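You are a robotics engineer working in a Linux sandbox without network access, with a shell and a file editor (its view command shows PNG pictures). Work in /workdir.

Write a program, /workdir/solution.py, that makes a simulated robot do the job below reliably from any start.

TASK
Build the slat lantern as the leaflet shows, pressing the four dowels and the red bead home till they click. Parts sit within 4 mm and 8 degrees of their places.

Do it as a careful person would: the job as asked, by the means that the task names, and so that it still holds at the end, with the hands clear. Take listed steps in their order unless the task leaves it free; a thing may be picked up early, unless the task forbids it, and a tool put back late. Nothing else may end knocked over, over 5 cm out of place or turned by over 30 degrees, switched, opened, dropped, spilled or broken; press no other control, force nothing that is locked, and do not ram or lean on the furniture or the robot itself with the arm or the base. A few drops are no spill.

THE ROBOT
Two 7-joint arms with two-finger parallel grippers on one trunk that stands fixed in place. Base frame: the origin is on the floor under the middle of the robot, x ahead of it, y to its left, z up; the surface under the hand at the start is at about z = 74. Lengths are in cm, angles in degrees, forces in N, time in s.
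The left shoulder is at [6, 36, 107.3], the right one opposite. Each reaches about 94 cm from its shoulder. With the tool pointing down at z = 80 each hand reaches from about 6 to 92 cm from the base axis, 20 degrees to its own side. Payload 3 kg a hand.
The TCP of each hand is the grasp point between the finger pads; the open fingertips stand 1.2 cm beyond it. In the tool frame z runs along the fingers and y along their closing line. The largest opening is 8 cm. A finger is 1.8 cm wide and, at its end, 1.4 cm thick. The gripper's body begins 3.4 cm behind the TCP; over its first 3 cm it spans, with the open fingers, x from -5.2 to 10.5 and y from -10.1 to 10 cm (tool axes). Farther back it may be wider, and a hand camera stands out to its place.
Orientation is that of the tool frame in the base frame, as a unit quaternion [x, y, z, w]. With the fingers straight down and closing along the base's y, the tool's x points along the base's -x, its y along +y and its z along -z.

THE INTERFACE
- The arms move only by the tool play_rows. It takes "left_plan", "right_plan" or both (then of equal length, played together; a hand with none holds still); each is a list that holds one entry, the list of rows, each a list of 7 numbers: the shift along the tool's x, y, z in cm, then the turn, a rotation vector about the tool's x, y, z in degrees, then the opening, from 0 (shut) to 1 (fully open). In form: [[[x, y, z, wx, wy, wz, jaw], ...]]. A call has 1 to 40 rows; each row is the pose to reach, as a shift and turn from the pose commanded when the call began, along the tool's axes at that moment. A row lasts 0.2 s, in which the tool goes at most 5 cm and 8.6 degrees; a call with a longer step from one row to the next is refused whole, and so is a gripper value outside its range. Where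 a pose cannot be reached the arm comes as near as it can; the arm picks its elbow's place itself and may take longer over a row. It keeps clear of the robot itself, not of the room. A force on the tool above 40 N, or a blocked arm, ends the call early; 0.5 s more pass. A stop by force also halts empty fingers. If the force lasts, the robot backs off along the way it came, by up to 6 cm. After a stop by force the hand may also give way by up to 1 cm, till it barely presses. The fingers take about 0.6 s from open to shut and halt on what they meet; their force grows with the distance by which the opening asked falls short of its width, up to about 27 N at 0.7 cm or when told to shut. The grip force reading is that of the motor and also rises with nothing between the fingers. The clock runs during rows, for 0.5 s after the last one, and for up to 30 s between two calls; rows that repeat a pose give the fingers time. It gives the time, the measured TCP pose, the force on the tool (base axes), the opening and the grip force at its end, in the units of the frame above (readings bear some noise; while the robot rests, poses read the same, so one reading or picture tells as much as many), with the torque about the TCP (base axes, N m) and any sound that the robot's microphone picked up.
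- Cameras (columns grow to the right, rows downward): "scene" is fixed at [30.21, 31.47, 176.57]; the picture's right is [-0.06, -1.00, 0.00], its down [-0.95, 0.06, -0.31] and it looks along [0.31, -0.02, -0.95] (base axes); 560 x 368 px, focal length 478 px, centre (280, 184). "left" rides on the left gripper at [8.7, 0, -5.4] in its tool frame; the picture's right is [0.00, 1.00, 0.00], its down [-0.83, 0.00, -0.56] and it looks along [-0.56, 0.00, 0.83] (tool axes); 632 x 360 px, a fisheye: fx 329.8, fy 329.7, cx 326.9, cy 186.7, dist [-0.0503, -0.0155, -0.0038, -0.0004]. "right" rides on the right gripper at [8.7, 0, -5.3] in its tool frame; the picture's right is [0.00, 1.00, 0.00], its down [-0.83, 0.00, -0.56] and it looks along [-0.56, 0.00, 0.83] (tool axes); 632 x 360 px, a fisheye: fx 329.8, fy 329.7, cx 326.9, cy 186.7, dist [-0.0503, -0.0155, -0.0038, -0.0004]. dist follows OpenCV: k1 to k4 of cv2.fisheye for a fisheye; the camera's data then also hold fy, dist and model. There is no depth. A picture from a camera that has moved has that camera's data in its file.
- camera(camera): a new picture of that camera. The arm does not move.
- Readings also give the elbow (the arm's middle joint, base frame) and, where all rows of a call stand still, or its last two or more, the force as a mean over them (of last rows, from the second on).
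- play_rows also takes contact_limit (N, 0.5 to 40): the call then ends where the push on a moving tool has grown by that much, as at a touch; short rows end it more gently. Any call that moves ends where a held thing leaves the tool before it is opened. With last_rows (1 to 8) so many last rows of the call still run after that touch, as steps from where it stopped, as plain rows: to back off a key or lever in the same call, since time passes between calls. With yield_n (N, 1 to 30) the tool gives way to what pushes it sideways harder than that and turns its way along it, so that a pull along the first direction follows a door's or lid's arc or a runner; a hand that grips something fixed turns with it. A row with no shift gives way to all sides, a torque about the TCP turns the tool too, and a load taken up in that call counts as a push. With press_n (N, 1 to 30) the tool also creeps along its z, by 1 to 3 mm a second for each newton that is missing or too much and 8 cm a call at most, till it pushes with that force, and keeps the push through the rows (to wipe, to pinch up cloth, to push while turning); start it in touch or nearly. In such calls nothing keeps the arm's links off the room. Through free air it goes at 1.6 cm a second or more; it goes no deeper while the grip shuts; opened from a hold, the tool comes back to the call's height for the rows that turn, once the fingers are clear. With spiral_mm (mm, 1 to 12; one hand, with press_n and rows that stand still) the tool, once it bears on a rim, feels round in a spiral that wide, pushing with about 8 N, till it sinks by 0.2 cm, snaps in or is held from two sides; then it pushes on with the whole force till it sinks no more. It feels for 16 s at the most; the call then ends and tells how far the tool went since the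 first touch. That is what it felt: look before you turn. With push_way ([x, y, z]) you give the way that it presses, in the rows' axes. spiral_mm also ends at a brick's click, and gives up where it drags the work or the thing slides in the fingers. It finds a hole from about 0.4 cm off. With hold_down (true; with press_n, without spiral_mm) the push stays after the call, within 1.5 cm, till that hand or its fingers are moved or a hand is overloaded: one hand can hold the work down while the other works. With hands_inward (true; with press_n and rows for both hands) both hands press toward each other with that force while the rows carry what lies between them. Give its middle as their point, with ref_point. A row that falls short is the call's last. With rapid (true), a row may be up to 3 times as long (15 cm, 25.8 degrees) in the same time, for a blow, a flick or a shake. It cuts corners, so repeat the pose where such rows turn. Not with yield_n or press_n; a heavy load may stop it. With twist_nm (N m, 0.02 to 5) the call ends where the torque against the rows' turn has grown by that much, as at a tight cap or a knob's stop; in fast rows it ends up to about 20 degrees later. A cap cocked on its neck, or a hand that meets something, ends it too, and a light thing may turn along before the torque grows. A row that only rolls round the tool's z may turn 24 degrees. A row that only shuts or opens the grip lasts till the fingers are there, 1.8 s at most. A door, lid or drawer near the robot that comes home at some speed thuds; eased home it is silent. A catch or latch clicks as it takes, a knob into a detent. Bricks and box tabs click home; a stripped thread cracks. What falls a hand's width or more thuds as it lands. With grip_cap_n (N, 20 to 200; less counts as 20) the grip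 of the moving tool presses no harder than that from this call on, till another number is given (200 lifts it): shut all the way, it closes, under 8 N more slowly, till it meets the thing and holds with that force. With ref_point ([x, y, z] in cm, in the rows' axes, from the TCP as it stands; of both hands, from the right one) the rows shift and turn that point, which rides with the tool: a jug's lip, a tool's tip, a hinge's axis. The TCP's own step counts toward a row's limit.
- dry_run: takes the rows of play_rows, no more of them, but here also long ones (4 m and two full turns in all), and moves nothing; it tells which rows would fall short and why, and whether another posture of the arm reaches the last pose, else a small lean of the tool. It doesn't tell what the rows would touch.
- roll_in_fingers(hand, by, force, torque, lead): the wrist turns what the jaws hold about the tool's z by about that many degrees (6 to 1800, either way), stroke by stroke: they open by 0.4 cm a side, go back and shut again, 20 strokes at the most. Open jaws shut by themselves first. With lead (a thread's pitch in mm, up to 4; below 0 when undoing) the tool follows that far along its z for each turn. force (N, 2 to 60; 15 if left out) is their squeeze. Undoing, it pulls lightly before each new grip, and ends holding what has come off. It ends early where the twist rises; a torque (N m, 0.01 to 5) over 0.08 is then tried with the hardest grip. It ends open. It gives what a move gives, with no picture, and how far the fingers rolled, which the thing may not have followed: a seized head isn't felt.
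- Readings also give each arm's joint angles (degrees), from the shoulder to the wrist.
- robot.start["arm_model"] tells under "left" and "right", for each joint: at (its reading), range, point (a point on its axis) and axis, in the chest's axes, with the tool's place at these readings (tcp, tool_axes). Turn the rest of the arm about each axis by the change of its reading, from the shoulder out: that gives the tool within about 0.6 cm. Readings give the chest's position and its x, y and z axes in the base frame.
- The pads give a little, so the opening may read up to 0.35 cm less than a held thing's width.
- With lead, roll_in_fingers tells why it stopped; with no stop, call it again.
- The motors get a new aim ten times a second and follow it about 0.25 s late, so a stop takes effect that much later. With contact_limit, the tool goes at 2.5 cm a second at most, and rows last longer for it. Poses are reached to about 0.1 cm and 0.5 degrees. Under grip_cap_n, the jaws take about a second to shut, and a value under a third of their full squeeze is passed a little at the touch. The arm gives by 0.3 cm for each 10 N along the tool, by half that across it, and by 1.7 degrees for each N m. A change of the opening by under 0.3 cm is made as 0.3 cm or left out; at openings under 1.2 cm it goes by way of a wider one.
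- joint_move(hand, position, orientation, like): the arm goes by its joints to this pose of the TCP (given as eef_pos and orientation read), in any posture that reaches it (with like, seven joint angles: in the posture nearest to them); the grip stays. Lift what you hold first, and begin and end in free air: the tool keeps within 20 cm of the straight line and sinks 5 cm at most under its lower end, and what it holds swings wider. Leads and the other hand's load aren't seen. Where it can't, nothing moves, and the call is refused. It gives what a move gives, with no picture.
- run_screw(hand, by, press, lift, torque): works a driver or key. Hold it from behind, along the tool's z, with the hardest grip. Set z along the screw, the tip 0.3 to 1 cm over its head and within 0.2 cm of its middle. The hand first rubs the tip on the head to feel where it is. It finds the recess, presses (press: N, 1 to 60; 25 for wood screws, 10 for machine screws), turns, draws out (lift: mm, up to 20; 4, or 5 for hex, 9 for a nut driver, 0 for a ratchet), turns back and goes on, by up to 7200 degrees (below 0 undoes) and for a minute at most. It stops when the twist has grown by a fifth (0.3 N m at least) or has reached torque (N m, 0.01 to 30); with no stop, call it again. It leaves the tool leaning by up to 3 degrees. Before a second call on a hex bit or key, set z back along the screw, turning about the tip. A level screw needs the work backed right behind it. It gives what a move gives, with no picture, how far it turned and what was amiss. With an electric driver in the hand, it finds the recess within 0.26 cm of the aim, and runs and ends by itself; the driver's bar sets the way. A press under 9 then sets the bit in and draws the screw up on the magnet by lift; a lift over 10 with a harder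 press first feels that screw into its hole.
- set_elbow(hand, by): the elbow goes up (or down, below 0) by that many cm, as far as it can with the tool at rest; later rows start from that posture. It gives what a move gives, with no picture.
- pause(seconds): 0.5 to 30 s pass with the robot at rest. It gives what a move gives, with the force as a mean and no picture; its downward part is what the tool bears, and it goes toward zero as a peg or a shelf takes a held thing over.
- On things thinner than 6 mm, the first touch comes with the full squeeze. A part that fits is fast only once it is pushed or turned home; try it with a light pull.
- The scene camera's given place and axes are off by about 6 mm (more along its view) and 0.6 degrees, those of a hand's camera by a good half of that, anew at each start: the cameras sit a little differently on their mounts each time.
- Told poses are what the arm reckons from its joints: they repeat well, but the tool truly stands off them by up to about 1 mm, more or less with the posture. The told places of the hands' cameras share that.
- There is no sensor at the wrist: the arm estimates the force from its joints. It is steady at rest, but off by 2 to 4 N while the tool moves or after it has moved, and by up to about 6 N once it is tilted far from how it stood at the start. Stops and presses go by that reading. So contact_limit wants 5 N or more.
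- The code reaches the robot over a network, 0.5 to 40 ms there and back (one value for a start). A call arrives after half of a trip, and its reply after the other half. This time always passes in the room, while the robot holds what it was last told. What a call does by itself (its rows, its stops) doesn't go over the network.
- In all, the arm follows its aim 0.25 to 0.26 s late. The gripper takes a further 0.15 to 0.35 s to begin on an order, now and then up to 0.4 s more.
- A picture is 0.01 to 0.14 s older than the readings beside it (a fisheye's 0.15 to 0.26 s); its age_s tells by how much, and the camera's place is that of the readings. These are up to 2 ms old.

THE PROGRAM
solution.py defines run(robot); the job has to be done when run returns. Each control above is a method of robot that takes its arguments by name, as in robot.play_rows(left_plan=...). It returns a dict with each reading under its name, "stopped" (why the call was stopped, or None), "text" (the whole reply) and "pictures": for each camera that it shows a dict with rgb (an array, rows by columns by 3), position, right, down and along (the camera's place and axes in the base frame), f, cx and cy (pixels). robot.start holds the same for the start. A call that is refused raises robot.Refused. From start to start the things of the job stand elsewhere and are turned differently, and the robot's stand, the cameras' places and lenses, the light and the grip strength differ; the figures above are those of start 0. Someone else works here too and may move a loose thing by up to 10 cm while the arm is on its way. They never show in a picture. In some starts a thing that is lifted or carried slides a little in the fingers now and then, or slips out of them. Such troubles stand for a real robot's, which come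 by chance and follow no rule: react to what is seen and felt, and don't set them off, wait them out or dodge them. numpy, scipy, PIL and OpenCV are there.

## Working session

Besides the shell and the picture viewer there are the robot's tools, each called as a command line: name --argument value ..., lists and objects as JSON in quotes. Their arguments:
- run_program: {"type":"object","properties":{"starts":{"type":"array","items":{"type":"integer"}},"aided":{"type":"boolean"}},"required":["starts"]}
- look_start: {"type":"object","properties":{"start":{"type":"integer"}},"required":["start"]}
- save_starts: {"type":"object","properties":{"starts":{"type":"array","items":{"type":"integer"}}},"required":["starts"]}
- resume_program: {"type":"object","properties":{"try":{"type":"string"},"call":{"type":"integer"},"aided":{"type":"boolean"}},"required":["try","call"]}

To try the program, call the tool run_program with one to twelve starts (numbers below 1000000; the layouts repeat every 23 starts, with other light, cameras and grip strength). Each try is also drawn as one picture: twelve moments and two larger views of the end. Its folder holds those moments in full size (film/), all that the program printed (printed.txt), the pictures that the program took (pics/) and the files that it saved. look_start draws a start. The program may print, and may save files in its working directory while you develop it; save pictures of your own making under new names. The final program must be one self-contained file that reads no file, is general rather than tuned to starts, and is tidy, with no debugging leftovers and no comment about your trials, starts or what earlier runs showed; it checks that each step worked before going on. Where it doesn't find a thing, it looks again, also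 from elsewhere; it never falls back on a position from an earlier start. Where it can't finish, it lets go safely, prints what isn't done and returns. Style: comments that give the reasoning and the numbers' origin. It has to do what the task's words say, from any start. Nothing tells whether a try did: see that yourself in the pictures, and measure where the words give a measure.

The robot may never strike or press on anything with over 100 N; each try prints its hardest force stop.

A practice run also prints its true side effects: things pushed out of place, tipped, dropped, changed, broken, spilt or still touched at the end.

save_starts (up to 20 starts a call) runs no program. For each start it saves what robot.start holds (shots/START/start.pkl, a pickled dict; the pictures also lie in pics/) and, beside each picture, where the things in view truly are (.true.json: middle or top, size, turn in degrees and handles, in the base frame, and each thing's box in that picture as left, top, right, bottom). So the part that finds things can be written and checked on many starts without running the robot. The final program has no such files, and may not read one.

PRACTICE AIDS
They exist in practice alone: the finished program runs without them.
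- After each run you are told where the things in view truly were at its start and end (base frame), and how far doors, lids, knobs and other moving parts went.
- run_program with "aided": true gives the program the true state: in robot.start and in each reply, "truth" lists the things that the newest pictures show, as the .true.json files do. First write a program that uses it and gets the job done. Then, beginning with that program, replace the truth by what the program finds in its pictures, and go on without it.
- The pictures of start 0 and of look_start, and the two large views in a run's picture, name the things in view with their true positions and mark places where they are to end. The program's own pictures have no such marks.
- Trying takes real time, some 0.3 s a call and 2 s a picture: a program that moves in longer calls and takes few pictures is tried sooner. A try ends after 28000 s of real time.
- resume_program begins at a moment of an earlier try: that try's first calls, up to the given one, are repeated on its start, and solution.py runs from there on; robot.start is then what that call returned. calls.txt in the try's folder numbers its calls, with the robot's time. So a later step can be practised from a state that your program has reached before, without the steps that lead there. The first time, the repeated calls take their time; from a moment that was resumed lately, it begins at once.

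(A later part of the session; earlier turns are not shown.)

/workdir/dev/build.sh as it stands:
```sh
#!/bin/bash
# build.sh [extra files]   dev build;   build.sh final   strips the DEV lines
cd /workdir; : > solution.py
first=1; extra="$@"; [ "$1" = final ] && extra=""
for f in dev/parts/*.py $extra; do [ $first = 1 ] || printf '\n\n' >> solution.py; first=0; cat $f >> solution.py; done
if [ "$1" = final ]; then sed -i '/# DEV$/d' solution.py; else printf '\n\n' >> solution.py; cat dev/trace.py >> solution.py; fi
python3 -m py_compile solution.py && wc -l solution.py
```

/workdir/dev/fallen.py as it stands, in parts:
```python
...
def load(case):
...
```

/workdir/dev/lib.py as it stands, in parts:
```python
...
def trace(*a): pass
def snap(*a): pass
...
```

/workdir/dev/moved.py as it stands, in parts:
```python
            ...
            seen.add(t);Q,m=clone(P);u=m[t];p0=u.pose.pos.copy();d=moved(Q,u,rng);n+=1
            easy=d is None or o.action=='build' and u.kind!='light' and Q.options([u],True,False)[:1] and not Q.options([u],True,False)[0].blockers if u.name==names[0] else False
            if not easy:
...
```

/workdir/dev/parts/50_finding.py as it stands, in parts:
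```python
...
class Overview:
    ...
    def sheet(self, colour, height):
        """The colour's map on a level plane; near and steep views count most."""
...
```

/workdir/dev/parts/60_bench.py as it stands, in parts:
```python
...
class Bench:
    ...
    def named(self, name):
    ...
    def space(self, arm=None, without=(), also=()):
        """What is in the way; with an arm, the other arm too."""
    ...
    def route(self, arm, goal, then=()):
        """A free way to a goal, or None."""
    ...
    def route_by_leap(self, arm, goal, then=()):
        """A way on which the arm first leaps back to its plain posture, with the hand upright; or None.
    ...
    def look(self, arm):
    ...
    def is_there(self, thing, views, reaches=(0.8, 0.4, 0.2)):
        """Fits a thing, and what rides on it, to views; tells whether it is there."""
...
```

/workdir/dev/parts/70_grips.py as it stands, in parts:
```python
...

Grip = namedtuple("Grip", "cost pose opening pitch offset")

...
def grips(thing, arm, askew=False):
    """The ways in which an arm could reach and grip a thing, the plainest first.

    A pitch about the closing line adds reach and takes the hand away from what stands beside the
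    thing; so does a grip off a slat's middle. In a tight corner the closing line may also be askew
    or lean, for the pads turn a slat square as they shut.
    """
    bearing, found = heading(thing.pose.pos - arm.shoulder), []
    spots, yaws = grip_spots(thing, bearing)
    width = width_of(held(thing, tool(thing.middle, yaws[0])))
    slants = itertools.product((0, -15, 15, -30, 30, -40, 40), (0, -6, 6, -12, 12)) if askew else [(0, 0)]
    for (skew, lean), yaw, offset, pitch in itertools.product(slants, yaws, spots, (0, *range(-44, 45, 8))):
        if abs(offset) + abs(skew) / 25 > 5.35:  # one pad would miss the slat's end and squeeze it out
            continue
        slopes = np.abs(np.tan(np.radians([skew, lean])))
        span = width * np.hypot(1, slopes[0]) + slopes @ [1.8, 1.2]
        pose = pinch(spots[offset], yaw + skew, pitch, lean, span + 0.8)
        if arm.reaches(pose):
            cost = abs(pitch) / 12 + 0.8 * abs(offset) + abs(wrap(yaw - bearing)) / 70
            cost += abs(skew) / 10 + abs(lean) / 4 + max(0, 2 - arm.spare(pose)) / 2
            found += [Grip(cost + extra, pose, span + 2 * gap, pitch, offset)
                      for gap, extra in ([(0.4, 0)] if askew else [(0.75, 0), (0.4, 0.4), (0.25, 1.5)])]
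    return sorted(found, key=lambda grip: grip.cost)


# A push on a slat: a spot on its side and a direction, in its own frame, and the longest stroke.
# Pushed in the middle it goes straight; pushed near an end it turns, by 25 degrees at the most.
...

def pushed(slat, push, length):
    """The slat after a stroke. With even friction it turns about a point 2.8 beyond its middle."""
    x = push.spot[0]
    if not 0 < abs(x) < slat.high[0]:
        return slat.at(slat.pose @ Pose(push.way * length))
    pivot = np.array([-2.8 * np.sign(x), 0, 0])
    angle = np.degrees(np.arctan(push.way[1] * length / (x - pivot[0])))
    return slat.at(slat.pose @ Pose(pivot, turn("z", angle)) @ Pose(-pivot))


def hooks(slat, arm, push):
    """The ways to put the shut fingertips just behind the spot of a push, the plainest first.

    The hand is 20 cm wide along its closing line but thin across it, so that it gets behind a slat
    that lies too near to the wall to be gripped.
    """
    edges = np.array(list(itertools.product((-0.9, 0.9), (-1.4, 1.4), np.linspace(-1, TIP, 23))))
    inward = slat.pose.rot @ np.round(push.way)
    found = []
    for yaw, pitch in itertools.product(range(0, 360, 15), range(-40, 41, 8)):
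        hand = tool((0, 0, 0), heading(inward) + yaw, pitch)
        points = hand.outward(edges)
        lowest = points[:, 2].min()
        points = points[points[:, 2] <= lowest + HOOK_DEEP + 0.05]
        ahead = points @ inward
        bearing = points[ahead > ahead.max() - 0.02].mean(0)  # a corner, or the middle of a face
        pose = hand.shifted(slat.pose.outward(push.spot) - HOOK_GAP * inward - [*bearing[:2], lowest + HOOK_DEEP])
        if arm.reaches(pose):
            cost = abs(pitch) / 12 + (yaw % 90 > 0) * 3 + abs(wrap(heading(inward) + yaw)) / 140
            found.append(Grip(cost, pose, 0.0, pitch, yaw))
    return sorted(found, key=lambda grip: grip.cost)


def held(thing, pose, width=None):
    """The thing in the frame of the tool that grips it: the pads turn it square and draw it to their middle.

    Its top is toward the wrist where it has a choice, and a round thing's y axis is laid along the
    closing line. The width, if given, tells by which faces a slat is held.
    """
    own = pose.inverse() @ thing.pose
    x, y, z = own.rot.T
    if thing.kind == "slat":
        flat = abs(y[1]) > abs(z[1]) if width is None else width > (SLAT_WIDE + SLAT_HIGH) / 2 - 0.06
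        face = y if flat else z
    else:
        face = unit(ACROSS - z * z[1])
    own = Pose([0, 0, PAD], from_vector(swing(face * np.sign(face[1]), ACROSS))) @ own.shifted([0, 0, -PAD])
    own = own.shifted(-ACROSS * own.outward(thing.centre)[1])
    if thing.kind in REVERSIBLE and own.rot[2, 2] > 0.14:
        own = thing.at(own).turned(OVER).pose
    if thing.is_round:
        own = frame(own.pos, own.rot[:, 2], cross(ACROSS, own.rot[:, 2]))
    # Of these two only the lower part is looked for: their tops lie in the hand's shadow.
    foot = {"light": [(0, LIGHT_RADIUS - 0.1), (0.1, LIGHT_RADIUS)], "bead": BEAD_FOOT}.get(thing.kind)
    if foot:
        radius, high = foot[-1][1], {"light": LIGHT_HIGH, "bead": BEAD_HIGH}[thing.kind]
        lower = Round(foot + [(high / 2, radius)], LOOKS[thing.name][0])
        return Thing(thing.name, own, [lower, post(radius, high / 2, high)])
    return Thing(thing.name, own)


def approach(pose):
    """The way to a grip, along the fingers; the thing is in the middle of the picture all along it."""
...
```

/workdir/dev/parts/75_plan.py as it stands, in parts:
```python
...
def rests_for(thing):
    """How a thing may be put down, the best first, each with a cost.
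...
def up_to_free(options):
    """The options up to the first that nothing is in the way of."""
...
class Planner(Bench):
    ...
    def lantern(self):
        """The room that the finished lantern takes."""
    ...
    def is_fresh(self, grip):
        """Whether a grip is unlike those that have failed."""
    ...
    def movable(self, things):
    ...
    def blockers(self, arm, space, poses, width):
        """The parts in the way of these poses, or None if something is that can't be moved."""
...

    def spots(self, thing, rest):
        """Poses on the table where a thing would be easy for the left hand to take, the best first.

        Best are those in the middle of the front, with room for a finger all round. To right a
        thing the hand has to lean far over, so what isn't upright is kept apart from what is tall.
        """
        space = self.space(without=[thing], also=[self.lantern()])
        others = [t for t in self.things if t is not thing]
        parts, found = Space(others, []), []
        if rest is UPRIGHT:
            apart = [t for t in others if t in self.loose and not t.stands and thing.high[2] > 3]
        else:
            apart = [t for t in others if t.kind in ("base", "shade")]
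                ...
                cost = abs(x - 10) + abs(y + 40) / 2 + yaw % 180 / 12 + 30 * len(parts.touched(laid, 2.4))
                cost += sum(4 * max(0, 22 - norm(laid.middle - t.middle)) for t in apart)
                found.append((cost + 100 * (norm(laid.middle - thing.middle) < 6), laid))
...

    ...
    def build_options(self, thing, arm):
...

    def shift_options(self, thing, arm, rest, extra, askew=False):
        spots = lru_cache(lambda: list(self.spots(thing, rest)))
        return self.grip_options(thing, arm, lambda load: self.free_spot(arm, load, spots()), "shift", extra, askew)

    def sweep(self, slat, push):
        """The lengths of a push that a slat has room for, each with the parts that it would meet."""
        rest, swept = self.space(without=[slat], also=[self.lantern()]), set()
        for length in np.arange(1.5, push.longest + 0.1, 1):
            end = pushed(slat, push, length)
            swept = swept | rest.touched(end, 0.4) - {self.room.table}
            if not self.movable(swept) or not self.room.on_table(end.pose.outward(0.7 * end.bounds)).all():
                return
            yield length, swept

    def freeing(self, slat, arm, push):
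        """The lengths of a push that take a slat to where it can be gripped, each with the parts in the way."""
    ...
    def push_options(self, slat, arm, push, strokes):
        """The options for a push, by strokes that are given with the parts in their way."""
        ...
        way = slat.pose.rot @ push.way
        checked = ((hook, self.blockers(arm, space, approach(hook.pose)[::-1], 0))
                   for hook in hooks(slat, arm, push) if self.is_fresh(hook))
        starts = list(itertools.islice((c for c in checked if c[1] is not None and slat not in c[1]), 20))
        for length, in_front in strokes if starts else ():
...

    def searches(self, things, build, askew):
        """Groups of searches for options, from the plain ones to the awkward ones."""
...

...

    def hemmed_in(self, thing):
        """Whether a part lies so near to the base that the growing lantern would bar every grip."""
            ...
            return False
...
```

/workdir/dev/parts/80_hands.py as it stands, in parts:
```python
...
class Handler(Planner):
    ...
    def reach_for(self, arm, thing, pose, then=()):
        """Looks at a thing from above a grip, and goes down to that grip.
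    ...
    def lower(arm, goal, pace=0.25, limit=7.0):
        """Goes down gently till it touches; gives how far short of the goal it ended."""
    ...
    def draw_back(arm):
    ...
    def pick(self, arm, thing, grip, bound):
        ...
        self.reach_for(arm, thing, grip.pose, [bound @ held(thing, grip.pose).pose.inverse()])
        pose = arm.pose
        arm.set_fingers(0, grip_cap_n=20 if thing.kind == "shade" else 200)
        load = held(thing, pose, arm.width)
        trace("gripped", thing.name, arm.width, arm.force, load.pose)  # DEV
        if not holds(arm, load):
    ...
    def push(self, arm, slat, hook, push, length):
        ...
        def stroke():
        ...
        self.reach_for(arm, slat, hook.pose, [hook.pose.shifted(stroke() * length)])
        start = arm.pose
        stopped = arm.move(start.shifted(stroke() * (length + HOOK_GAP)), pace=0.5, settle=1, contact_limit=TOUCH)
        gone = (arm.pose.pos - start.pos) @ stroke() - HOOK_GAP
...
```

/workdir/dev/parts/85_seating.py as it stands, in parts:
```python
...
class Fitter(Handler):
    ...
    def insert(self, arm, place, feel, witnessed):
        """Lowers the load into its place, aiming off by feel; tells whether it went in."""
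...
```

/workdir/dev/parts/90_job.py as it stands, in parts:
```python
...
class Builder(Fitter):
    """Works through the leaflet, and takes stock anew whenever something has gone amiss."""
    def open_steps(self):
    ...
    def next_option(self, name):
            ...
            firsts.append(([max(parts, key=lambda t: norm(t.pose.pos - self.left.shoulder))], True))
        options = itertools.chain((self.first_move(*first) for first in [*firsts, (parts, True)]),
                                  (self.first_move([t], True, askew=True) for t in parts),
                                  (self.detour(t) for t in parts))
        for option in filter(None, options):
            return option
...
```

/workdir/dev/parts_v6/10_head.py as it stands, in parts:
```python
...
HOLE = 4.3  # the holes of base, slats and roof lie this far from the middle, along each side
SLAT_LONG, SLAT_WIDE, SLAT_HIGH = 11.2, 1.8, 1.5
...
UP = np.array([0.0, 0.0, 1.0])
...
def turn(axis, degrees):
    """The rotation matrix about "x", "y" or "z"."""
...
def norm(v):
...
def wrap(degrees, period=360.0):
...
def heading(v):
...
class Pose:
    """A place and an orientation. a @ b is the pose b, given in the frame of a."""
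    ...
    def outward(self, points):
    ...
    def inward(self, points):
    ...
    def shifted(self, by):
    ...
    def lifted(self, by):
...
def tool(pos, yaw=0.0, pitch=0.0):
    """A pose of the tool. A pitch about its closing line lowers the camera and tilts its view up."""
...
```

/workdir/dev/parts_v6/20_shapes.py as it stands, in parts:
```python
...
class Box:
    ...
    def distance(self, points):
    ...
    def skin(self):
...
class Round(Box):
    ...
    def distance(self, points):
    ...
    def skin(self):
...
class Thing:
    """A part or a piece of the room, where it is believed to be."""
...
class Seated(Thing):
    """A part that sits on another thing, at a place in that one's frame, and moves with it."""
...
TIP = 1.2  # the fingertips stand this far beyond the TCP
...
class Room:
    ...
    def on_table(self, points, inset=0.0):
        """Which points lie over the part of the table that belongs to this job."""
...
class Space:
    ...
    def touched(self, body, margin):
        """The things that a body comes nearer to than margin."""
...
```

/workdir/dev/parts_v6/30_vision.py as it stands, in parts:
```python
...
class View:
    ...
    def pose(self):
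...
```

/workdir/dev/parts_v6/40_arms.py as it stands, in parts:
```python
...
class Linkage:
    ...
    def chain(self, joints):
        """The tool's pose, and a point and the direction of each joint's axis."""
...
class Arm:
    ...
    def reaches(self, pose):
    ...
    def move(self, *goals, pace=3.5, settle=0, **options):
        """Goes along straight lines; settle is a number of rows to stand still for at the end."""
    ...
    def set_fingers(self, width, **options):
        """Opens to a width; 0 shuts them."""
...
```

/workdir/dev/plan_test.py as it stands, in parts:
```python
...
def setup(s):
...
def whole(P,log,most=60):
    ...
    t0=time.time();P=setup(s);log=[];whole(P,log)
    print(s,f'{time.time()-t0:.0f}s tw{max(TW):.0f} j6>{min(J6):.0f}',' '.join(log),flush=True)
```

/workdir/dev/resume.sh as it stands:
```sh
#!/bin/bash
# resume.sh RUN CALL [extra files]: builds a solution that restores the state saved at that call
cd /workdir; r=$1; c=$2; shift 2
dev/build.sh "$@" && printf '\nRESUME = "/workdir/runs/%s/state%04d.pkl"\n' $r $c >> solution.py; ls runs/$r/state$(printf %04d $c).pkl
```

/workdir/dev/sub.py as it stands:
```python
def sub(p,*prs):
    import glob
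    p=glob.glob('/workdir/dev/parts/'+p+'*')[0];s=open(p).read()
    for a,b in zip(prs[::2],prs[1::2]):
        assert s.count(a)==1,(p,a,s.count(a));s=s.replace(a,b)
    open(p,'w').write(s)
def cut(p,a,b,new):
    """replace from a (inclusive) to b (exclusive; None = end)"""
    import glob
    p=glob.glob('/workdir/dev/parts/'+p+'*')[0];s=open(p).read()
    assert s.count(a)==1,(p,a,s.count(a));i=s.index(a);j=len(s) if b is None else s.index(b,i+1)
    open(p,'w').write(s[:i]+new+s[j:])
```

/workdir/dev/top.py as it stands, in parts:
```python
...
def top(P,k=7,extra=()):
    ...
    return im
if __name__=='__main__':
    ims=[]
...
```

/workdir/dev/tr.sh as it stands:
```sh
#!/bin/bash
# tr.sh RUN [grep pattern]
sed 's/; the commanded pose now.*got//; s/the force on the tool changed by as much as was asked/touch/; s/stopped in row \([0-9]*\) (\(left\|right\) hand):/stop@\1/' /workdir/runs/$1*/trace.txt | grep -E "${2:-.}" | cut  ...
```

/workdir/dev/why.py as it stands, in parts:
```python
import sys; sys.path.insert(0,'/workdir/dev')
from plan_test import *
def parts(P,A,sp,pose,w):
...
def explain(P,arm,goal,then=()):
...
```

resume_program --try "025_start114" --call 218

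```text
start 114: the program ran to its end; ended at 459 s after 17 calls; force stops 0; side effects: ln slat3 is still touched; picture: runs/027_start114/film.png
truly, at the start (base frame, cm): lantern base middle [74.1, 22.0, 75.5], turned -89.0 degrees; battery tea light middle [73.6, -7.6, 75.7], turned 110.0 degrees; cut bottle shade middle [73.7, 8.7, 77.3], turned 90.0 degrees; red slat middle [61.5, 52.3, 74.7], turned 177.0 degrees; red slat middle [62.6, 47.0, 74.7], turned 8.0 degrees; orange slat middle [62.8, 34.3, 74.7], turned 12.0 degrees; orange slat middle [90.4, 54.1, 74.7], turned -158.0 degrees; yellow slat middle [70.0, 58.8, 74.7], turned 159.0 degrees; yellow slat middle [75.4, 46.3, 74.7], turned -16.0 degrees; green slat middle [58.9, 17.1, 74.7], turned 18.0 degrees; green slat middle [76.3, 53.1, 74.7], turned 1.0 degrees; blue slat middle [62.6, 41.2, 74.7], turned 3.0 degrees; blue slat middle [76.0, 37.7, 74.7], turned -1.0 degrees; lantern roof middle [60.7, 4.1, 75.8], turned -64.0 degrees; dowel middle [79.5, 9.5, 79.5], turned 180.0 degrees; dowel middle [79.5, 5.5, 79.5], turned 180.0 degrees
truly, at the end (base frame, cm): lantern base middle [73.9, 22.1, 75.5], turned -89.0 degrees; cut bottle shade middle [74.0, 22.1, 79.7], turned 98.0 degrees; red slat middle [69.6, 22.0, 77.2], turned 90.0 degrees; red slat middle [78.3, 22.1, 77.2], turned -89.0 degrees; orange slat middle [74.0, 17.8, 78.7], turned 1.0 degrees; orange slat middle [91.9, 50.6, 76.8], turned 163.0 degrees; yellow slat middle [70.0, 58.8, 74.7], turned 159.0 degrees; yellow slat middle [75.4, 46.3, 74.7], turned -16.0 degrees; green slat middle [58.9, 17.1, 74.7], turned 18.0 degrees; green slat middle [76.3, 53.1, 74.7], turned 1.0 degrees; blue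 slat middle [62.6, 41.2, 74.7], turned 3.0 degrees; blue slat middle [62.5, -7.4, 74.7], turned 0.0 degrees; lantern roof middle [60.7, 4.1, 75.8], turned -64.0 degrees; dowel middle [69.6, 26.3, 80.2], turned -178.0 degrees; dowel middle [69.7, 17.7, 80.1], turned -175.0 degrees; dowel middle [78.2, 26.4, 80.1], turned -179.0 degrees
Not done: orange slat, yellow slat, green slat, blue slat, roof, bead
```

```bash
cd /workdir && cat > /tmp/e7.py <<'EOF'
import sys; sys.path.insert(0,'/workdir/dev')
from sub import *
sub('70','''        if abs(offset) + abs(skew) / 25 > 5.35:  # one pad would miss the slat's end and squeeze it out
''','''        if abs(offset) + abs(skew) / 25 > 6:  # the pads would wedge the slat's end out
''','''Grip = namedtuple("Grip", "cost pose opening pitch offset")''','''Grip = namedtuple("Grip", "cost pose opening pitch offset skew")''',
'span + 2 * gap, pitch, offset)','span + 2 * gap, pitch, offset, skew)','Grip(cost, pose, 0.0, pitch, yaw)','Grip(cost, pose, 0.0, pitch, yaw, 0)')
sub('80','''        pose = arm.pose
        arm.set_fingers(0, grip''','''        pose = arm.pose
        for width in np.arange(grip.opening - 0.4, SLAT_WIDE, -0.4) if grip.skew else ():
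            arm.set_fingers(width)  # shut at once, they would flick the slat away instead of turning it
        arm.set_fingers(0, grip''')
EOF
python3 /tmp/e7.py; cat /tmp/mv1.txt; cat > dev/mvload.py <<'EOF'
from why import *
from top import top
def mv(tag):
    s=int(tag.split('_')[1]);P=setup(s);L,S=pickle.load(open(f'/workdir/dev/exp/mv_{tag}.pkl','rb'))
    P.loose=[Thing(n,Pose(p,r)) for n,p,r in L];P.seated=[Seated(n,P.named(h)[0],Pose(p,r)) for n,h,p,r in S];return P
if __name__=='__main__':
    ims=[]
    for g in sys.argv[1:]:
        im=top(mv(g),6);cv2.putText(im,g,(45,30),0,.8,(0,0,0),2);ims.append(im)
    sheet(ims,3,rot=False)
EOF
cd dev; python3 mvload.py $(ls exp/mv_1_* | sed 's/.*mv_//; s/.pkl//')
```

```text
done 1 14
done 2 14
FAIL 3 1 blue slat [75.6 27. ] [77.5 24.5] -8 56s . . bs~ NONE(blue slat@[(77.5, 24.5)])
done 3 14
FAIL 4 1 orange slat [75.8 31.4] [75.6 24.9] -3 55s PUSH[ 0 -4]:rsp16o180 rs~ . NONE(orange slat@[(75.6, 24.9)])
done 4 14
FAIL 5 6 red slat [61.5 42.5] [57.7 50.6] 0 76s SHIFT:gs^11[67 -4] PUSH[ 0 -6]:rsp16o180 rs~ NONE(red slat@[(57.7, 50.6)])
```

View /workdir/v/a.png

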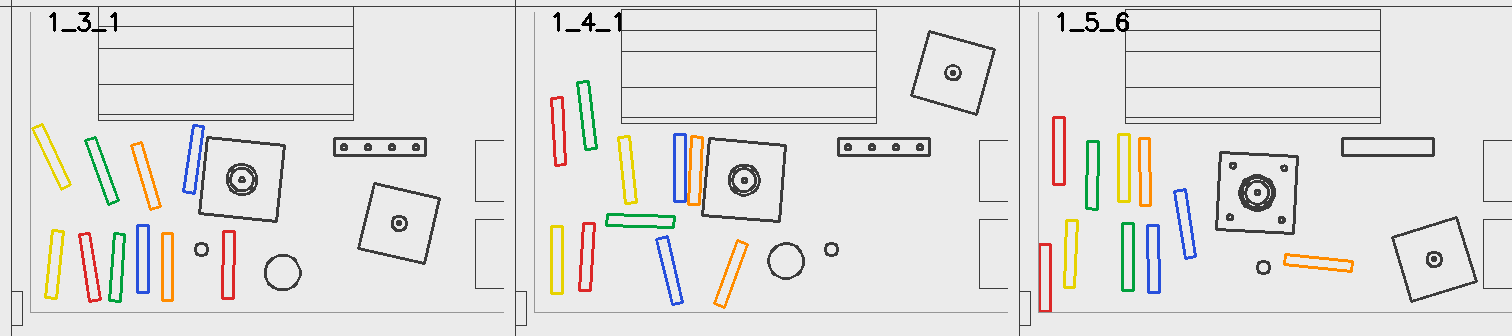

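```bash
cd /workdir && cat > dev/exp/x_pull.py <<'EOF'
def _pull(self, t, hx, way, yaw, pitch, lean, length, limit=5.0, deeper=0.0):
    A = self.left
    hand = tool((0, 0, 0), yaw, pitch) @ Pose(rot=turn("x", lean))
    c = hand.outward([[x, y, TIP] for x in (-.9, .9) for y in (-1.4, 1.4)])
    v = c[c[:, 2] < c[:, 2].min() + .02].mean(0)
    hole = min((t.pose.outward([x, 0, SLAT_HIGH]) for x in (hx, -hx)), key=lambda p: p[0])
    way = turn("z", way)[:, 0]
    p = hand.shifted(hole - v + .15 * way)
    A.set_fingers(0)
    self.reach_for(A, t, p.lifted(.4))
    z0 = A.pose.pos[2] - .4
    self.lower(A, A.pose.lifted(-1), limit=limit)
    if deeper: A.move(A.pose.lifted(-deeper))
    s, f0, before = A.pose, A.force, t.pose
    snap("in", [self.look(A)], [t])
    stopped = A.move(s.shifted(way * length), pace=.5, settle=1)
    f1 = A.force
    self.draw_back(A)
    t.pose = t.pose.shifted(way * length * .7)
    v = self.look(A); ok = self.is_there(t, [v], (2.5, 1.6, .8, .4, .2)); snap("after", [v], [t])
    trace("RESULT", t.name, yaw, pitch, lean, "depth", z0 - s.pos[2], f0, f1, stopped, ok, "moved", t.pose.outward(before.inward(hole)) - hole, way * length, wrap(t.pose.yaw - before.yaw))
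def _build(self):
    near = lambda x, y: min(self.loose, key=lambda t: norm(t.pose.pos[:2] - [x, y]))
    y = near(75.4, 46.3); g = near(76.3, 53.1); b = near(62.6, 41.2)
    _pull(self, y, HOLE, 164, -16, 20, 12, 3)
    _pull(self, g, HOLE, 180, 0, 20, 0, 3)
    _pull(self, g, HOLE, 180, 0, 20, -12, 3)
    _pull(self, b, HOLE, 90, 0, 0, 0, 2)
    _pull(self, b, HOLE, -90, 0, 16, 12, 2)
    _pull(self, b, HOLE, 90, 0, 16, 12, 2)
Builder.build = _build
Builder.finish = lambda self: None
EOF
dev/resume.sh 025_start114 218 dev/exp/x_pull.py
```

```text
2700 solution.py
runs/025_start114/state0218.pkl
```

resume_program --try "025_start114" --call 218

```text
start 114: the program ran to its end; ended at 517 s after 55 calls; force stops 0; side effects: none; picture: runs/028_start114/film.png
truly, at the start (base frame, cm): lantern base middle [74.1, 22.0, 75.5], turned -89.0 degrees; battery tea light middle [73.6, -7.6, 75.7], turned 110.0 degrees; cut bottle shade middle [73.7, 8.7, 77.3], turned 90.0 degrees; red slat middle [61.5, 52.3, 74.7], turned 177.0 degrees; red slat middle [62.6, 47.0, 74.7], turned 8.0 degrees; orange slat middle [62.8, 34.3, 74.7], turned 12.0 degrees; orange slat middle [90.4, 54.1, 74.7], turned -158.0 degrees; yellow slat middle [70.0, 58.8, 74.7], turned 159.0 degrees; yellow slat middle [75.4, 46.3, 74.7], turned -16.0 degrees; green slat middle [58.9, 17.1, 74.7], turned 18.0 degrees; green slat middle [76.3, 53.1, 74.7], turned 1.0 degrees; blue slat middle [62.6, 41.2, 74.7], turned 3.0 degrees; blue slat middle [76.0, 37.7, 74.7], turned -1.0 degrees; lantern roof middle [60.7, 4.1, 75.8], turned -64.0 degrees; dowel middle [79.5, 9.5, 79.5], turned 180.0 degrees; dowel middle [79.5, 5.5, 79.5], turned 180.0 degrees
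truly, at the end (base frame, cm): lantern base middle [73.9, 22.1, 75.5], turned -89.0 degrees; cut bottle shade middle [74.0, 22.1, 79.7], turned 98.0 degrees; red slat middle [69.6, 22.0, 77.2], turned 90.0 degrees; red slat middle [78.3, 22.1, 77.2], turned -89.0 degrees; orange slat middle [74.0, 17.8, 78.7], turned 1.0 degrees; orange slat middle [90.4, 54.1, 74.7], turned -158.0 degrees; yellow slat middle [70.0, 58.8, 74.7], turned 159.0 degrees; yellow slat middle [72.9, 46.9, 74.7], turned -16.0 degrees; green slat middle [58.9, 17.1, 74.7], turned 18.0 degrees; green slat middle [73.3, 53.1, 74.7], turned 1.0 degrees; blue slat middle [62.5, 42.4, 74.7], turned -2.0 degrees; blue slat middle [62.5, -7.4, 74.7], turned 0.0 degrees; lantern roof middle [60.7, 4.1, 75.8], turned -64.0 degrees; dowel middle [69.6, 26.3, 80.2], turned -178.0 degrees; dowel middle [69.7, 17.7, 80.1], turned -175.0 degrees; dowel middle [78.2, 26.4, 80.1], turned -179.0 degrees
Not done: orange slat, yellow slat, green slat, blue slat, roof, bead
```

```bash
cd /workdir && dev/tr.sh 028_start114 'RESULT|lower'; cat /tmp/mv1.txt | grep -v done
```

```text
[224] lower stop@5 touch [0.04 0.04 0.39] [ 0.1 -1.2  0.3] 0.00
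[228] RESULT yellow slat -16 20 12 depth 0.21 [ 0.1 -1.2  0.3] [ 2.  -1.8  3.4] None True moved [-2.53  0.65  0.  ] [-2.88  0.83  0.  ] -0.34
[233] lower stop@5 touch [0.04 0.   0.5 ] [-2.  -2.3  7. ] 0.00
[237] RESULT green slat 0 20 0 depth 0.10 [-2.  -2.3  7. ] [-0.2 -1.4 -2.3] None True moved [-0.48  0.07  0.  ] [-3.  0.  0.] -0.18
[242] lower stop@5 touch [ 0.05 -0.01  0.5 ] [ 1.7 -1.7 -0.7] 0.00
[246] RESULT green slat 0 20 -12 depth 0.10 [ 1.7 -1.7 -0.7] [ 1.3 -1.3  0.5] None True moved [-2.62 -0.02  0.  ] [-3.  0.  0.] -0.02
[251] lower stop@4 touch [-0.03 -0.04  0.59] [ 0.9 -0.8 -0.1] 0.00
[255] RESULT blue slat 0 0 0 depth 0.01 [ 0.9 -0.8 -0.1] [ 0.3 -1.8  0.7] None True moved [0.03 0.09 0.  ] [0. 2. 0.] -0.12
[260] lower stop@5 touch [-0.01 -0.03  0.45] [ 1.2 -1.8 -1.1] 0.00
[264] RESULT blue slat 0 16 12 depth 0.15 [ 1.2 -1.8 -1.1] [-0.7 -0.1 -1.5] None True moved [-0.   -0.07  0.  ] [ 0. -2.  0.] 0.14
[269] lower stop@5 touch [-0.03 -0.06  0.44] [-0.8 -2.5  0.7] 0.00
[273] RESULT blue slat 0 16 12 depth 0.16 [-0.8 -2.5  0.7] [-0.2 -3.3  4.2] None True moved [-0.08  1.57  0.  ] [0. 2. 0.] -4.63
FAIL 3 1 blue slat [75.6 27. ] [77.5 24.5] -8 56s . . bs~ NONE(blue slat@[(77.5, 24.5)])
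FAIL 4 1 orange slat [75.8 31.4] [75.6 24.9] -3 55s PUSH[ 0 -4]:rsp16o180 rs~ . NONE(orange slat@[(75.6, 24.9)])
FAIL 5 6 red slat [61.5 42.5] [57.7 50.6] 0 76s SHIFT:gs^11[67 -4] PUSH[ 0 -6]:rsp16o180 rs~ NONE(red slat@[(57.7, 50.6)])
```

```bash
cd /workdir && cat > /tmp/e8.py <<'EOF'
import sys; sys.path.insert(0,'/workdir/dev')
from sub import *
cut('70','# A push on a slat','def pushed','''# A push on a slat: a spot on its side or in a hole and a direction, in its own frame, and the longest
# stroke. Pushed in the middle it goes straight; pushed near an end it turns, by 25 degrees at the most.
Push = namedtuple("Push", "spot way longest in_hole", defaults=[False])
HOOK_DEEP, HOOK_GAP = 0.7, 0.3  # how far under the top the fingertips go, and how far behind the side


def pushes(slat):
    half_long, half_wide, top = slat.high
    kinds = ((0, 0, 12), (0, -25, 12), (0, 25, 12), (-4.5, 0, 3.5), (4.5, 0, 3.5))
    across = [Push(np.array([x, -side * half_wide, top]), side * turn("z", swerve)[:, 1], longest)
              for x, swerve, longest in kinds for side in (1, -1)]
    return across + [Push(np.array([-side * half_long, 0, top]), np.array([side, 0, 0]), 12) for side in (1, -1)]


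def pulls(slat):
    """Pushes by a hole, for a slat that has no room for a finger beside it."""
    ways = (((1, 0, 0), 12), ((0, 1, 0), 3.5), ((0, -1, 0), 3.5))
    return [Push(np.array([side * HOLE, 0, slat.high[2]]), side * np.array(way), longest, True)
            for way, longest in ways for side in (1, -1)]


''')
sub('70','''    if not 0 < abs(x) < slat.high[0]:
''','''    if x == 0 or push.way[1] == 0:
''','''def held(thing''','''def claws(slat, arm, push):
    """The ways to put a corner of the shut fingertips just over a hole, the plainest first.

    The corner dips in by 0.15 cm. That takes the slat along, as mere friction would not, provided
    that both of the flat edges that rise from the corner trail behind it.
    """
    way, found = slat.pose.rot @ push.way, []
    for yaw, pitch, lean in itertools.product(range(0, 360, 15), (16, 24, 32, -16, -24, -32, -40), (12, -12)):
        hand = tool((0, 0, 0), heading(way) + yaw, pitch) @ Pose(rot=turn("x", lean))
        low = -np.sign(hand.rot[2, :2])
        corner = hand.outward([*(low * [0.9, 1.4]), TIP])
        pose = hand.shifted(slat.pose.outward(push.spot) + 0.15 * way + 0.25 * UP - corner)
        if min(low * (way @ hand.rot[:, :2])) > -0.15 and arm.reaches(pose):
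            found.append(Grip(abs(abs(pitch) - 22) / 8, pose, 0.0, pitch, yaw, 0))
    return sorted(found, key=lambda grip: grip.cost)


def held(thing''')
sub('75','''        rest, swept = self.space(without=[slat], also=[self.lantern()]), set()
        for length in np.arange(1.5, push.longest + 0.1, 1):
            end = pushed(slat, push, length)
            swept = swept | rest.touched(end, 0.4) - {self.room.table}
''','''        rest, swept = self.space(without=[slat], also=[self.lantern()]), set()
        beside = rest.touched(slat, 0.4)  # these it may brush along
        for length in np.arange(1.5, push.longest + 0.1, 1):
            end = pushed(slat, push, length)
            swept = swept | rest.touched(end, 0.4) - beside | rest.touched(end, -0.2)
''','''        checked = ((hook, self.blockers(arm, space, approach(hook.pose)[::-1], 0))
                   for hook in hooks(slat, arm, push) if self.is_fresh(hook))
''','''        if push.in_hole and not self.room.on_table(slat.pose.outward(push.spot), 0.5):
            return
        checked = ((hook, self.blockers(arm, space, approach(hook.pose)[::-1], 0))
                   for hook in (claws if push.in_hole else hooks)(slat, arm, push) if self.is_fresh(hook))
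''')
cut('75','    def searches(self','    def hemmed_in','''    def searches(self, things, build, awkward):
        """Groups of searches for options, from the plain ones to the awkward ones, if these are wanted."""
        def by_strokes(kinds):
            return [itertools.chain(*(self.push_options(t, arm, push, self.freeing(t, arm, push)) for push in kinds(t)))
                    for t in loose if t.kind == "slat" and t.stands for arm in arms]

        arms, loose = (self.left, self.right), [t for t in things if self.movable([t])]
        yield [self.build_options(t, self.left) for t in things if build]
        yield [self.build_options(t, self.right) for t in things if t.kind == "dowel" and build]
        for rank, arm in itertools.product(range(3), arms):
            yield [self.shift_options(t, arm, *rest) for t in loose for rest in rests_for(t)[rank:rank + 1]]
        yield by_strokes(pushes)
        if awkward:
            yield by_strokes(pulls)
            for arm in arms:
                yield [self.shift_options(t, arm, *rest, askew=True) for t in loose if t.kind == "slat"
                       for rest in rests_for(t)[::2]]

    def options(self, things, build, awkward):
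        """The options for some things, the best first. The plain ones spare the search for others."""
        found = []
        for group in self.searches(things, build, awkward):
            found += [option for search in group for option in up_to_free(search)]
            if any(not option.blockers for option in found):
                break
        return sorted(found, key=lambda option: option.cost + 8 * len(option.blockers))

    def first_move(self, things, build, awkward=False, waiting=frozenset(), known=None):
        """What to do first in order to get at one of the things, or None.

        waiting are the things that wait for these to be moved; known keeps the options found.
        """
        known = {} if known is None else known
        key = (tuple(things), build)
        if key not in known:
            known[key] = self.options(things, build, awkward)
        for option in known[key]:
            if not option.blockers:
                return option
            if option.blockers & waiting or len(waiting) >= 3:
                continue
            moves = [self.first_move([b], False, awkward, waiting | {option.thing}, known) for b in option.blockers]
            if all(moves):
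                return min(moves, key=lambda move: move.cost)
        return None

    def detour(self, thing):
        """A push, of a slat or of one beside it, that frees nothing yet but opens a way to do so; or None."""
        near = [t for t in self.loose if t.kind == "slat" and t.stands and thing.distance(t.skin()).min() < 3]
        for kinds, slat, arm in itertools.product((pushes, pulls), near, (self.left, self.right)):
            for push in kinds(slat):
                strokes = [stroke for stroke in self.sweep(slat, push) if stroke[0] in (3.5, 7.5)]
                for option in [o for o in self.push_options(slat, arm, push, strokes) if not o.blockers]:
                    before, slat.pose = slat.pose, pushed(slat, *option.goal).pose
                    leads_on, slat.pose = self.first_move([thing], True), before
                    if leads_on:
                        return option
        return None

''')
sub('90','''        options = itertools.chain((self.first_move(*first) for first in [*firsts, (parts, True)]),
                                  (self.first_move([t], True, askew=True) for t in parts),
                                  (self.detour(t) for t in parts))
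''','''        moves = (self.first_move(*first, awkward) for first in [*firsts, (parts, True)] for awkward in (False, True))
        options = itertools.chain(moves, (self.detour(t) for t in parts))
''')
sub('80','''        start = arm.pose
        stopped = arm.move(start.shifted(stroke()''','''        if push.in_hole:
            self.lower(arm, arm.pose.lifted(-0.9), limit=5)
        start = arm.pose
        stopped = arm.move(start.shifted(stroke()''')
EOF
python3 /tmp/e8.py; sed -i 's/log.append(f.PUSH{/log.append(("PULL" if pu.in_hole else "PUSH")+f'"'"'{/' dev/plan_test.py; grep -n PULL dev/plan_test.py | cut -c1-200
cat > dev/mvrun.py <<'EOF'
from mvload import *
for g in sys.argv[1:]:
    t0=time.time();P=mv(g);log=[];whole(P,log);print(g,f'{time.time()-t0:.0f}s',' '.join(log).replace('ddp36 ddp28^7 ddp20 ddp12','D4'),flush=True)
EOF
cd dev; OMP_NUM_THREADS=1 timeout 550 python3 mvrun.py 1_3_1 1_4_1 1_5_6;  grep -v done /tmp/mv1.txt
```

```text
46:        t.pose=pushed(t,pu,L).pose;log.append(("PULL" if pu.in_hole else "PUSH")+f'{(w*L)[:2].round().astype(int)}{"@%.1f"%pu.spot[0] if pu.spot[0] else ""}:{tag}');return False
1_3_1 38s PULL[-9  1]@-4.3:bsp-24o60 . D4 . . . . PUSH[ 0 -4]:ysp16o180~ ys~ PUSH[ 1 -3]@-4.5:yso150 ysp12o-2~ . . bs~ bsp4o-1 . .
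1_4_1 71s PULL[-7  0]@-4.3:osp-24 SHIFT:bso1^6[62 -4] . D4 . SHIFT:gso-3^5[62  7] PUSH[ 0 -4]:rsp16o180~ rs~ . oso-2 . PUSH[ 0 -4]:ysp16o180 ys~ . . . . SHIFT:rrRp-44~[59 22] rr~ .
1_5_6 126s SHIFT:gs^11[67 -4] PUSH[ 0 -6]:rsp16o180 . NONE(red slat@[(57.7, 50.6)])
FAIL 3 1 blue slat [75.6 27. ] [77.5 24.5] -8 56s . . bs~ NONE(blue slat@[(77.5, 24.5)])
FAIL 4 1 orange slat [75.8 31.4] [75.6 24.9] -3 55s PUSH[ 0 -4]:rsp16o180 rs~ . NONE(orange slat@[(75.6, 24.9)])
FAIL 5 6 red slat [61.5 42.5] [57.7 50.6] 0 76s SHIFT:gs^11[67 -4] PUSH[ 0 -6]:rsp16o180 rs~ NONE(red slat@[(57.7, 50.6)])
FAIL 6 14 orange slat [75.8 31. ] [73.  24.8] 11 25s NONE(orange slat@[(73.0, 24.8)])
FAIL 6 16 yellow slat [61.  48.2] [58.8 50.5] -1 18s NONE(yellow slat@[(58.8, 50.5)])
FAIL 7 1 blue slat [74.3  5.2] [76.9  7.3] 7 67s . . . NONE(blue slat@[(76.9, 7.3)])
FAIL 7 7 red slat [62.2 19.4] [65.4 17.6] 91 50s SHIFT:gs~[62  5] PUSH[ 0 -4]:rsp8o180 rs~ NONE(red slat@[(65.4, 17.6)])
```

```bash
cd /workdir/dev; pkill -f moved.py; cat > mvwhy.py <<'EOF'
from mvload import *
from collections import Counter
P=mv(sys.argv[1]);name=sys.argv[2];xy=np.array(eval(sys.argv[3]));t=min(P.named(name),key=lambda t:norm(t.pose.pos[:2]-xy));A=P.left;sp=P.space()
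for push in pulls(t)+(pushes(t) if sys.argv[4:] else []):
    H=(claws if push.in_hole else hooks)(t,A,push);ok=[h for h in H if P.blockers(A,sp,approach(h.pose),0) is not None]
    sw=list(P.sweep(t,push));fr=list(P.freeing(t,A,push))
    c=Counter(x.split(':')[0] for h in H for x in parts(P,A,sp,h.pose,0))
    print('hole' if push.in_hole else 'side',t.pose.outward(push.spot)[:2].round(1),(t.pose.rot@push.way)[:2].round(1),'hooks',len(H),len(ok),'sweep',len(sw) and sw[-1][0],'freeing',[(float(l),[b.name for b in B]) for l,B in fr][:3],'opts',[[b.name for b in o.blockers] for o in P.push_options(t,A,push,fr)][:3], '' if ok else c.most_common(3))
EOF
python3 mvwhy.py 1_5_6 'red slat' 57.7,50.6 all; (OMP_NUM_THREADS=1 timeout 500 python3 mvrun.py 1_6_14 1_6_16 & OMP_NUM_THREADS=1 timeout 500 python3 mvrun.py 1_7_1 1_7_7; wait)
```

```text
hole [62.  50.6] [1. 0.] hooks 86 3 sweep 11.5 freeing [] opts [] 
hole [53.4 50.6] [-1.  0.] hooks 83 0 sweep 1.5 freeing [] opts [] [('body/wall', 73), ('body/door frame', 72), ('link/door frame', 63)]
hole [62.  50.6] [0. 1.] hooks 86 0 sweep 0 freeing [] opts [] [('body/wall', 86), ('link/wall', 86), ('wrist/wall', 86)]
hole [53.4 50.6] [ 0. -1.] hooks 84 0 sweep 3.5 freeing [] opts [] [('body/wall', 55), ('fing/door frame', 52), ('body/door frame', 49)]
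hole [62.  50.6] [ 0. -1.] hooks 85 6 sweep 3.5 freeing [] opts [] 
hole [53.4 50.6] [0. 1.] hooks 84 0 sweep 0 freeing [] opts [] [('body/door frame', 84), ('body/wall', 84), ('link/wall', 84)]
side [57.7 49.7] [0. 1.] hooks 221 9 sweep 0 freeing [] opts [] 
side [57.7 51.5] [ 0. -1.] hooks 218 0 sweep 11.5 freeing [(7.5, ['yellow slat'])] opts [] [('body/wall', 208), ('link/wall', 184), ('fing/wall', 183)]
side [57.7 49.7] [0.4 0.9] hooks 221 9 sweep 0 freeing [] opts [] 
side [57.7 51.5] [-0.4 -0.9] hooks 218 0 sweep 3.5 freeing [] opts [] [('body/wall', 208), ('link/wall', 184), ('fing/wall', 183)]
side [57.7 49.7] [-0.4  0.9] hooks 221 9 sweep 0 freeing [] opts [] 
side [57.7 51.5] [ 0.4 -0.9] hooks 218 0 sweep 11.5 freeing [(8.5, ['yellow slat'])] opts [] [('body/wall', 208), ('link/wall', 184), ('fing/wall', 183)]
side [53.2 49.7] [0. 1.] hooks 221 11 sweep 0 freeing [] opts [] 
side [53.2 51.5] [ 0. -1.] hooks 220 0 sweep 3.5 freeing [] opts [] [('fing/door frame', 220), ('body/door frame', 215), ('body/wall', 210)]
side [62.2 49.7] [0. 1.] hooks 221 13 sweep 0 freeing [] opts [] 
side [62.2 51.5] [ 0. -1.] hooks 218 0 sweep 3.5 freeing [] opts [] [('body/wall', 208), ('link/wall', 184), ('fing/wall', 183)]
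side [52.1 50.6] [1. 0.] hooks 219 1 sweep 11.5 freeing [] opts [] 
side [63.3 50.6] [-1.  0.] hooks 220 4 sweep 1.5 freeing [] opts [] 
1_6_14 59s PULL[-1  3]@-4.3:osp-40 SHIFT:osp12o-4.7[62 26] . . PUSH[ 0 -5]:ysp16o180~ ys~~ . . . . . .
1_6_16 83s PULL[7 0]@4.3:ysp24o90 SHIFT:bs~[62 26] SHIFT:gs~[62 31] PUSH[-3 -7]:ysp32o180~ ys!route!carry gs~ . . . . .
```

```bash
cd /workdir/dev; pgrep -af 'mvrun|moved'; python3 mvload.py 1_7_1 1_7_7 1_6_16
```

```text
(no output)
```

View /workdir/v/a.png

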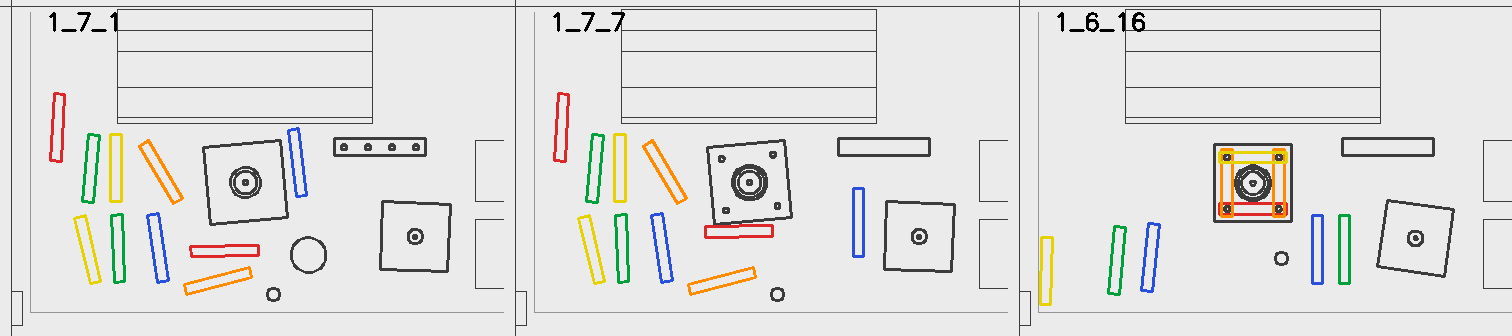

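```bash
cd /workdir/dev; cat > mvrun.py <<'EOF'
from mvload import *
for g in sys.argv[1:]:
    P=mv(g);print(g,end=' ')
    for k in range(int(os.environ.get('N',8))):
        log=[];t0=time.time()
        if not P.open_steps(): break
        try: act(P,P.open_steps()[0],log)
        except Trouble: print(log[-1],f'{time.time()-t0:.0f}s',end=' ');break
        print(log[-1]+(f'({time.time()-t0:.0f}s)' if time.time()-t0>6 else ''),end=' ',flush=True)
    print(flush=True)
EOF
(OMP_NUM_THREADS=1 timeout 300 python3 mvrun.py 1_7_1 > /tmp/a1.txt 2>&1 & OMP_NUM_THREADS=1 timeout 300 python3 mvrun.py 1_7_7 > /tmp/a2.txt 2>&1; wait); cat /tmp/a1.txt /tmp/a2.txt
```

```text
1_7_1 SHIFT:ss[62 -1](21s) SHIFT:ss[62  8](22s) SHIFT:ss[62  2](21s) SHIFT:ss[62  8](21s) SHIFT:ss[62  2](22s) SHIFT:ss[62  8](22s) SHIFT:ss[62  2](22s) SHIFT:ss[62  8](22s) 
1_7_7 SHIFT:gs[62  5](16s) PUSH[ 0 -4]:rsp8o180(10s) rs~ SHIFT:bb[61 11](10s) PUSH[0 5]@-5.6:rsp24o285(8s) rso1 . osp-4 
```

```bash
cd /workdir && cat > /tmp/e9.py <<'EOF'
import sys; sys.path.insert(0,'/workdir/dev')
from sub import *
sub('75','def spots(self, thing, rest):','def spots(self, thing, rest, waiting=()):',
'''        Best are those in the middle of the front, with room for a finger all round. To right a
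        thing the hand has to lean far over, so what isn't upright is kept apart from what is tall.
''','''        Best are those in the middle of the front, with room for a finger all round, and apart from the
        things that are waiting for the room. To right a thing the hand has to lean far over, so what
        isn't upright is kept apart from what is tall.
''','for t in apart)','for t in [*apart, *waiting])',
'''    def shift_options(self, thing, arm, rest, extra, askew=False):
        spots = lru_cache(lambda: list(self.spots(thing, rest)))''','''    def shift_options(self, thing, arm, waiting, rest, extra, askew=False):
        spots = lru_cache(lambda: list(self.spots(thing, rest, waiting)))''',
'def searches(self, things, build, awkward):','def searches(self, things, build, awkward, waiting):',
'self.shift_options(t, arm, *rest) for','self.shift_options(t, arm, waiting, *rest) for',
'self.shift_options(t, arm, *rest, askew=True)','self.shift_options(t, arm, waiting, *rest, askew=True)',
'def options(self, things, build, awkward):','def options(self, things, build, awkward, waiting):',
'in self.searches(things, build, awkward):','in self.searches(things, build, awkward, waiting):',
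'self.options(things, build, awkward)','self.options(things, build, awkward, waiting)')
EOF
python3 /tmp/e9.py; sed -i 's/Q.options(\[u\],True,False)/Q.options([u],True,False,())/g' dev/moved.py; cd dev; cat > /tmp/t9.py <<'EOF'
import sys; sys.path.insert(0,'/workdir/dev')
from why import *
import plan_test
g0=plan_test.go
def go(P,arm,goal,then=()):
    if not P.route(arm,goal,then) and not P.route_by_leap(arm,goal,then): explain(P,arm,goal,then)
    return g0(P,arm,goal,then)
plan_test.go=go
P=setup(8);log=[];whole(P,log);print(' '.join(log))
EOF
(OMP_NUM_THREADS=1 timeout 300 python3 mvrun.py 1_7_1 > /tmp/a1.txt 2>&1 & OMP_NUM_THREADS=1 timeout 300 python3 /tmp/t9.py > /tmp/a2.txt 2>&1; wait); cat /tmp/a1.txt /tmp/a2.txt
```

```text
1_7_1 SHIFT:ss[56 -1](22s) SHIFT:ss[58  5](21s) SHIFT:ss[56 -1](22s) SHIFT:ss[58  5](20s) SHIFT:ss[56 -1](22s) SHIFT:ss[58  5](21s) SHIFT:ss[56 -1](21s) SHIFT:ss[58  5](21s) 
ROUTE left from [66.274 41.941 82.2  ] [ 19.867 -18.205  93.467] to [66.179 43.021 82.   ] [0. 0. 5.] joints [  7.  33.  -8. 112. -30.  41. 118.] spare 18.4 19.0 roll 144 43 steep 0
  start [] [] []
  goal [] [] []
  elbow tries 13 NONE
   bad [66.23  42.447 82.2  ] [ -9.  32.   5. 114. -25.  38.  69.] [('elbow', 'wall')]
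   end [-25.  42.  18. 111. -24.  30.  14.] [('forearm', 'door handle'), ('elbow', 'wall')] True
   bad [66.274 41.941 83.367] [  7.  32.  -8. 112. -30.  42. 118.] []
   end [-19.  41.  11. 112. -15.  29.   9.] [('elbow', 'wall')] True
ROUTE left from [66.179 43.021 76.5  ] [0. 0. 5.] to [68.916 14.575 88.25 ] [ -0.  -0. -95.] joints [-26.  41.  19. 112. -24.  31.  14.] spare 18.2 13.3 roll 43 -31 steep 0
  start ['table'] ['table'] []
  goal [] [] []
  elbow tries 13 NONE
   bad [66.179 43.021 77.   ] [-26.  40.  19. 112. -23.  31.  14.] [('forearm', 'door handle'), ('elbow', 'wall')]
   end [-19.  43.  44.  99. -36.  54. -55.] [('elbow', 'wall')] True
   bad [66.179 43.021 77.675] [-26.  39.  19. 113. -23.  32.  14.] [('forearm', 'door handle'), ('elbow', 'wall')]
   end [-18.  42.  43.  99. -35.  53. -55.] [('elbow', 'wall')] True
. SHIFT:bs^6[68 -2] . ddp36 ddp28^7 ddp20 ddp12 rs~ SHIFT:gs[59  5] PUSH[ 0 -3]:rsp8o180 rs~ . . . PUSH[ 0 -5]:ysp24o180~ ys!route!carry gs~ . . bsp-4 . .
```

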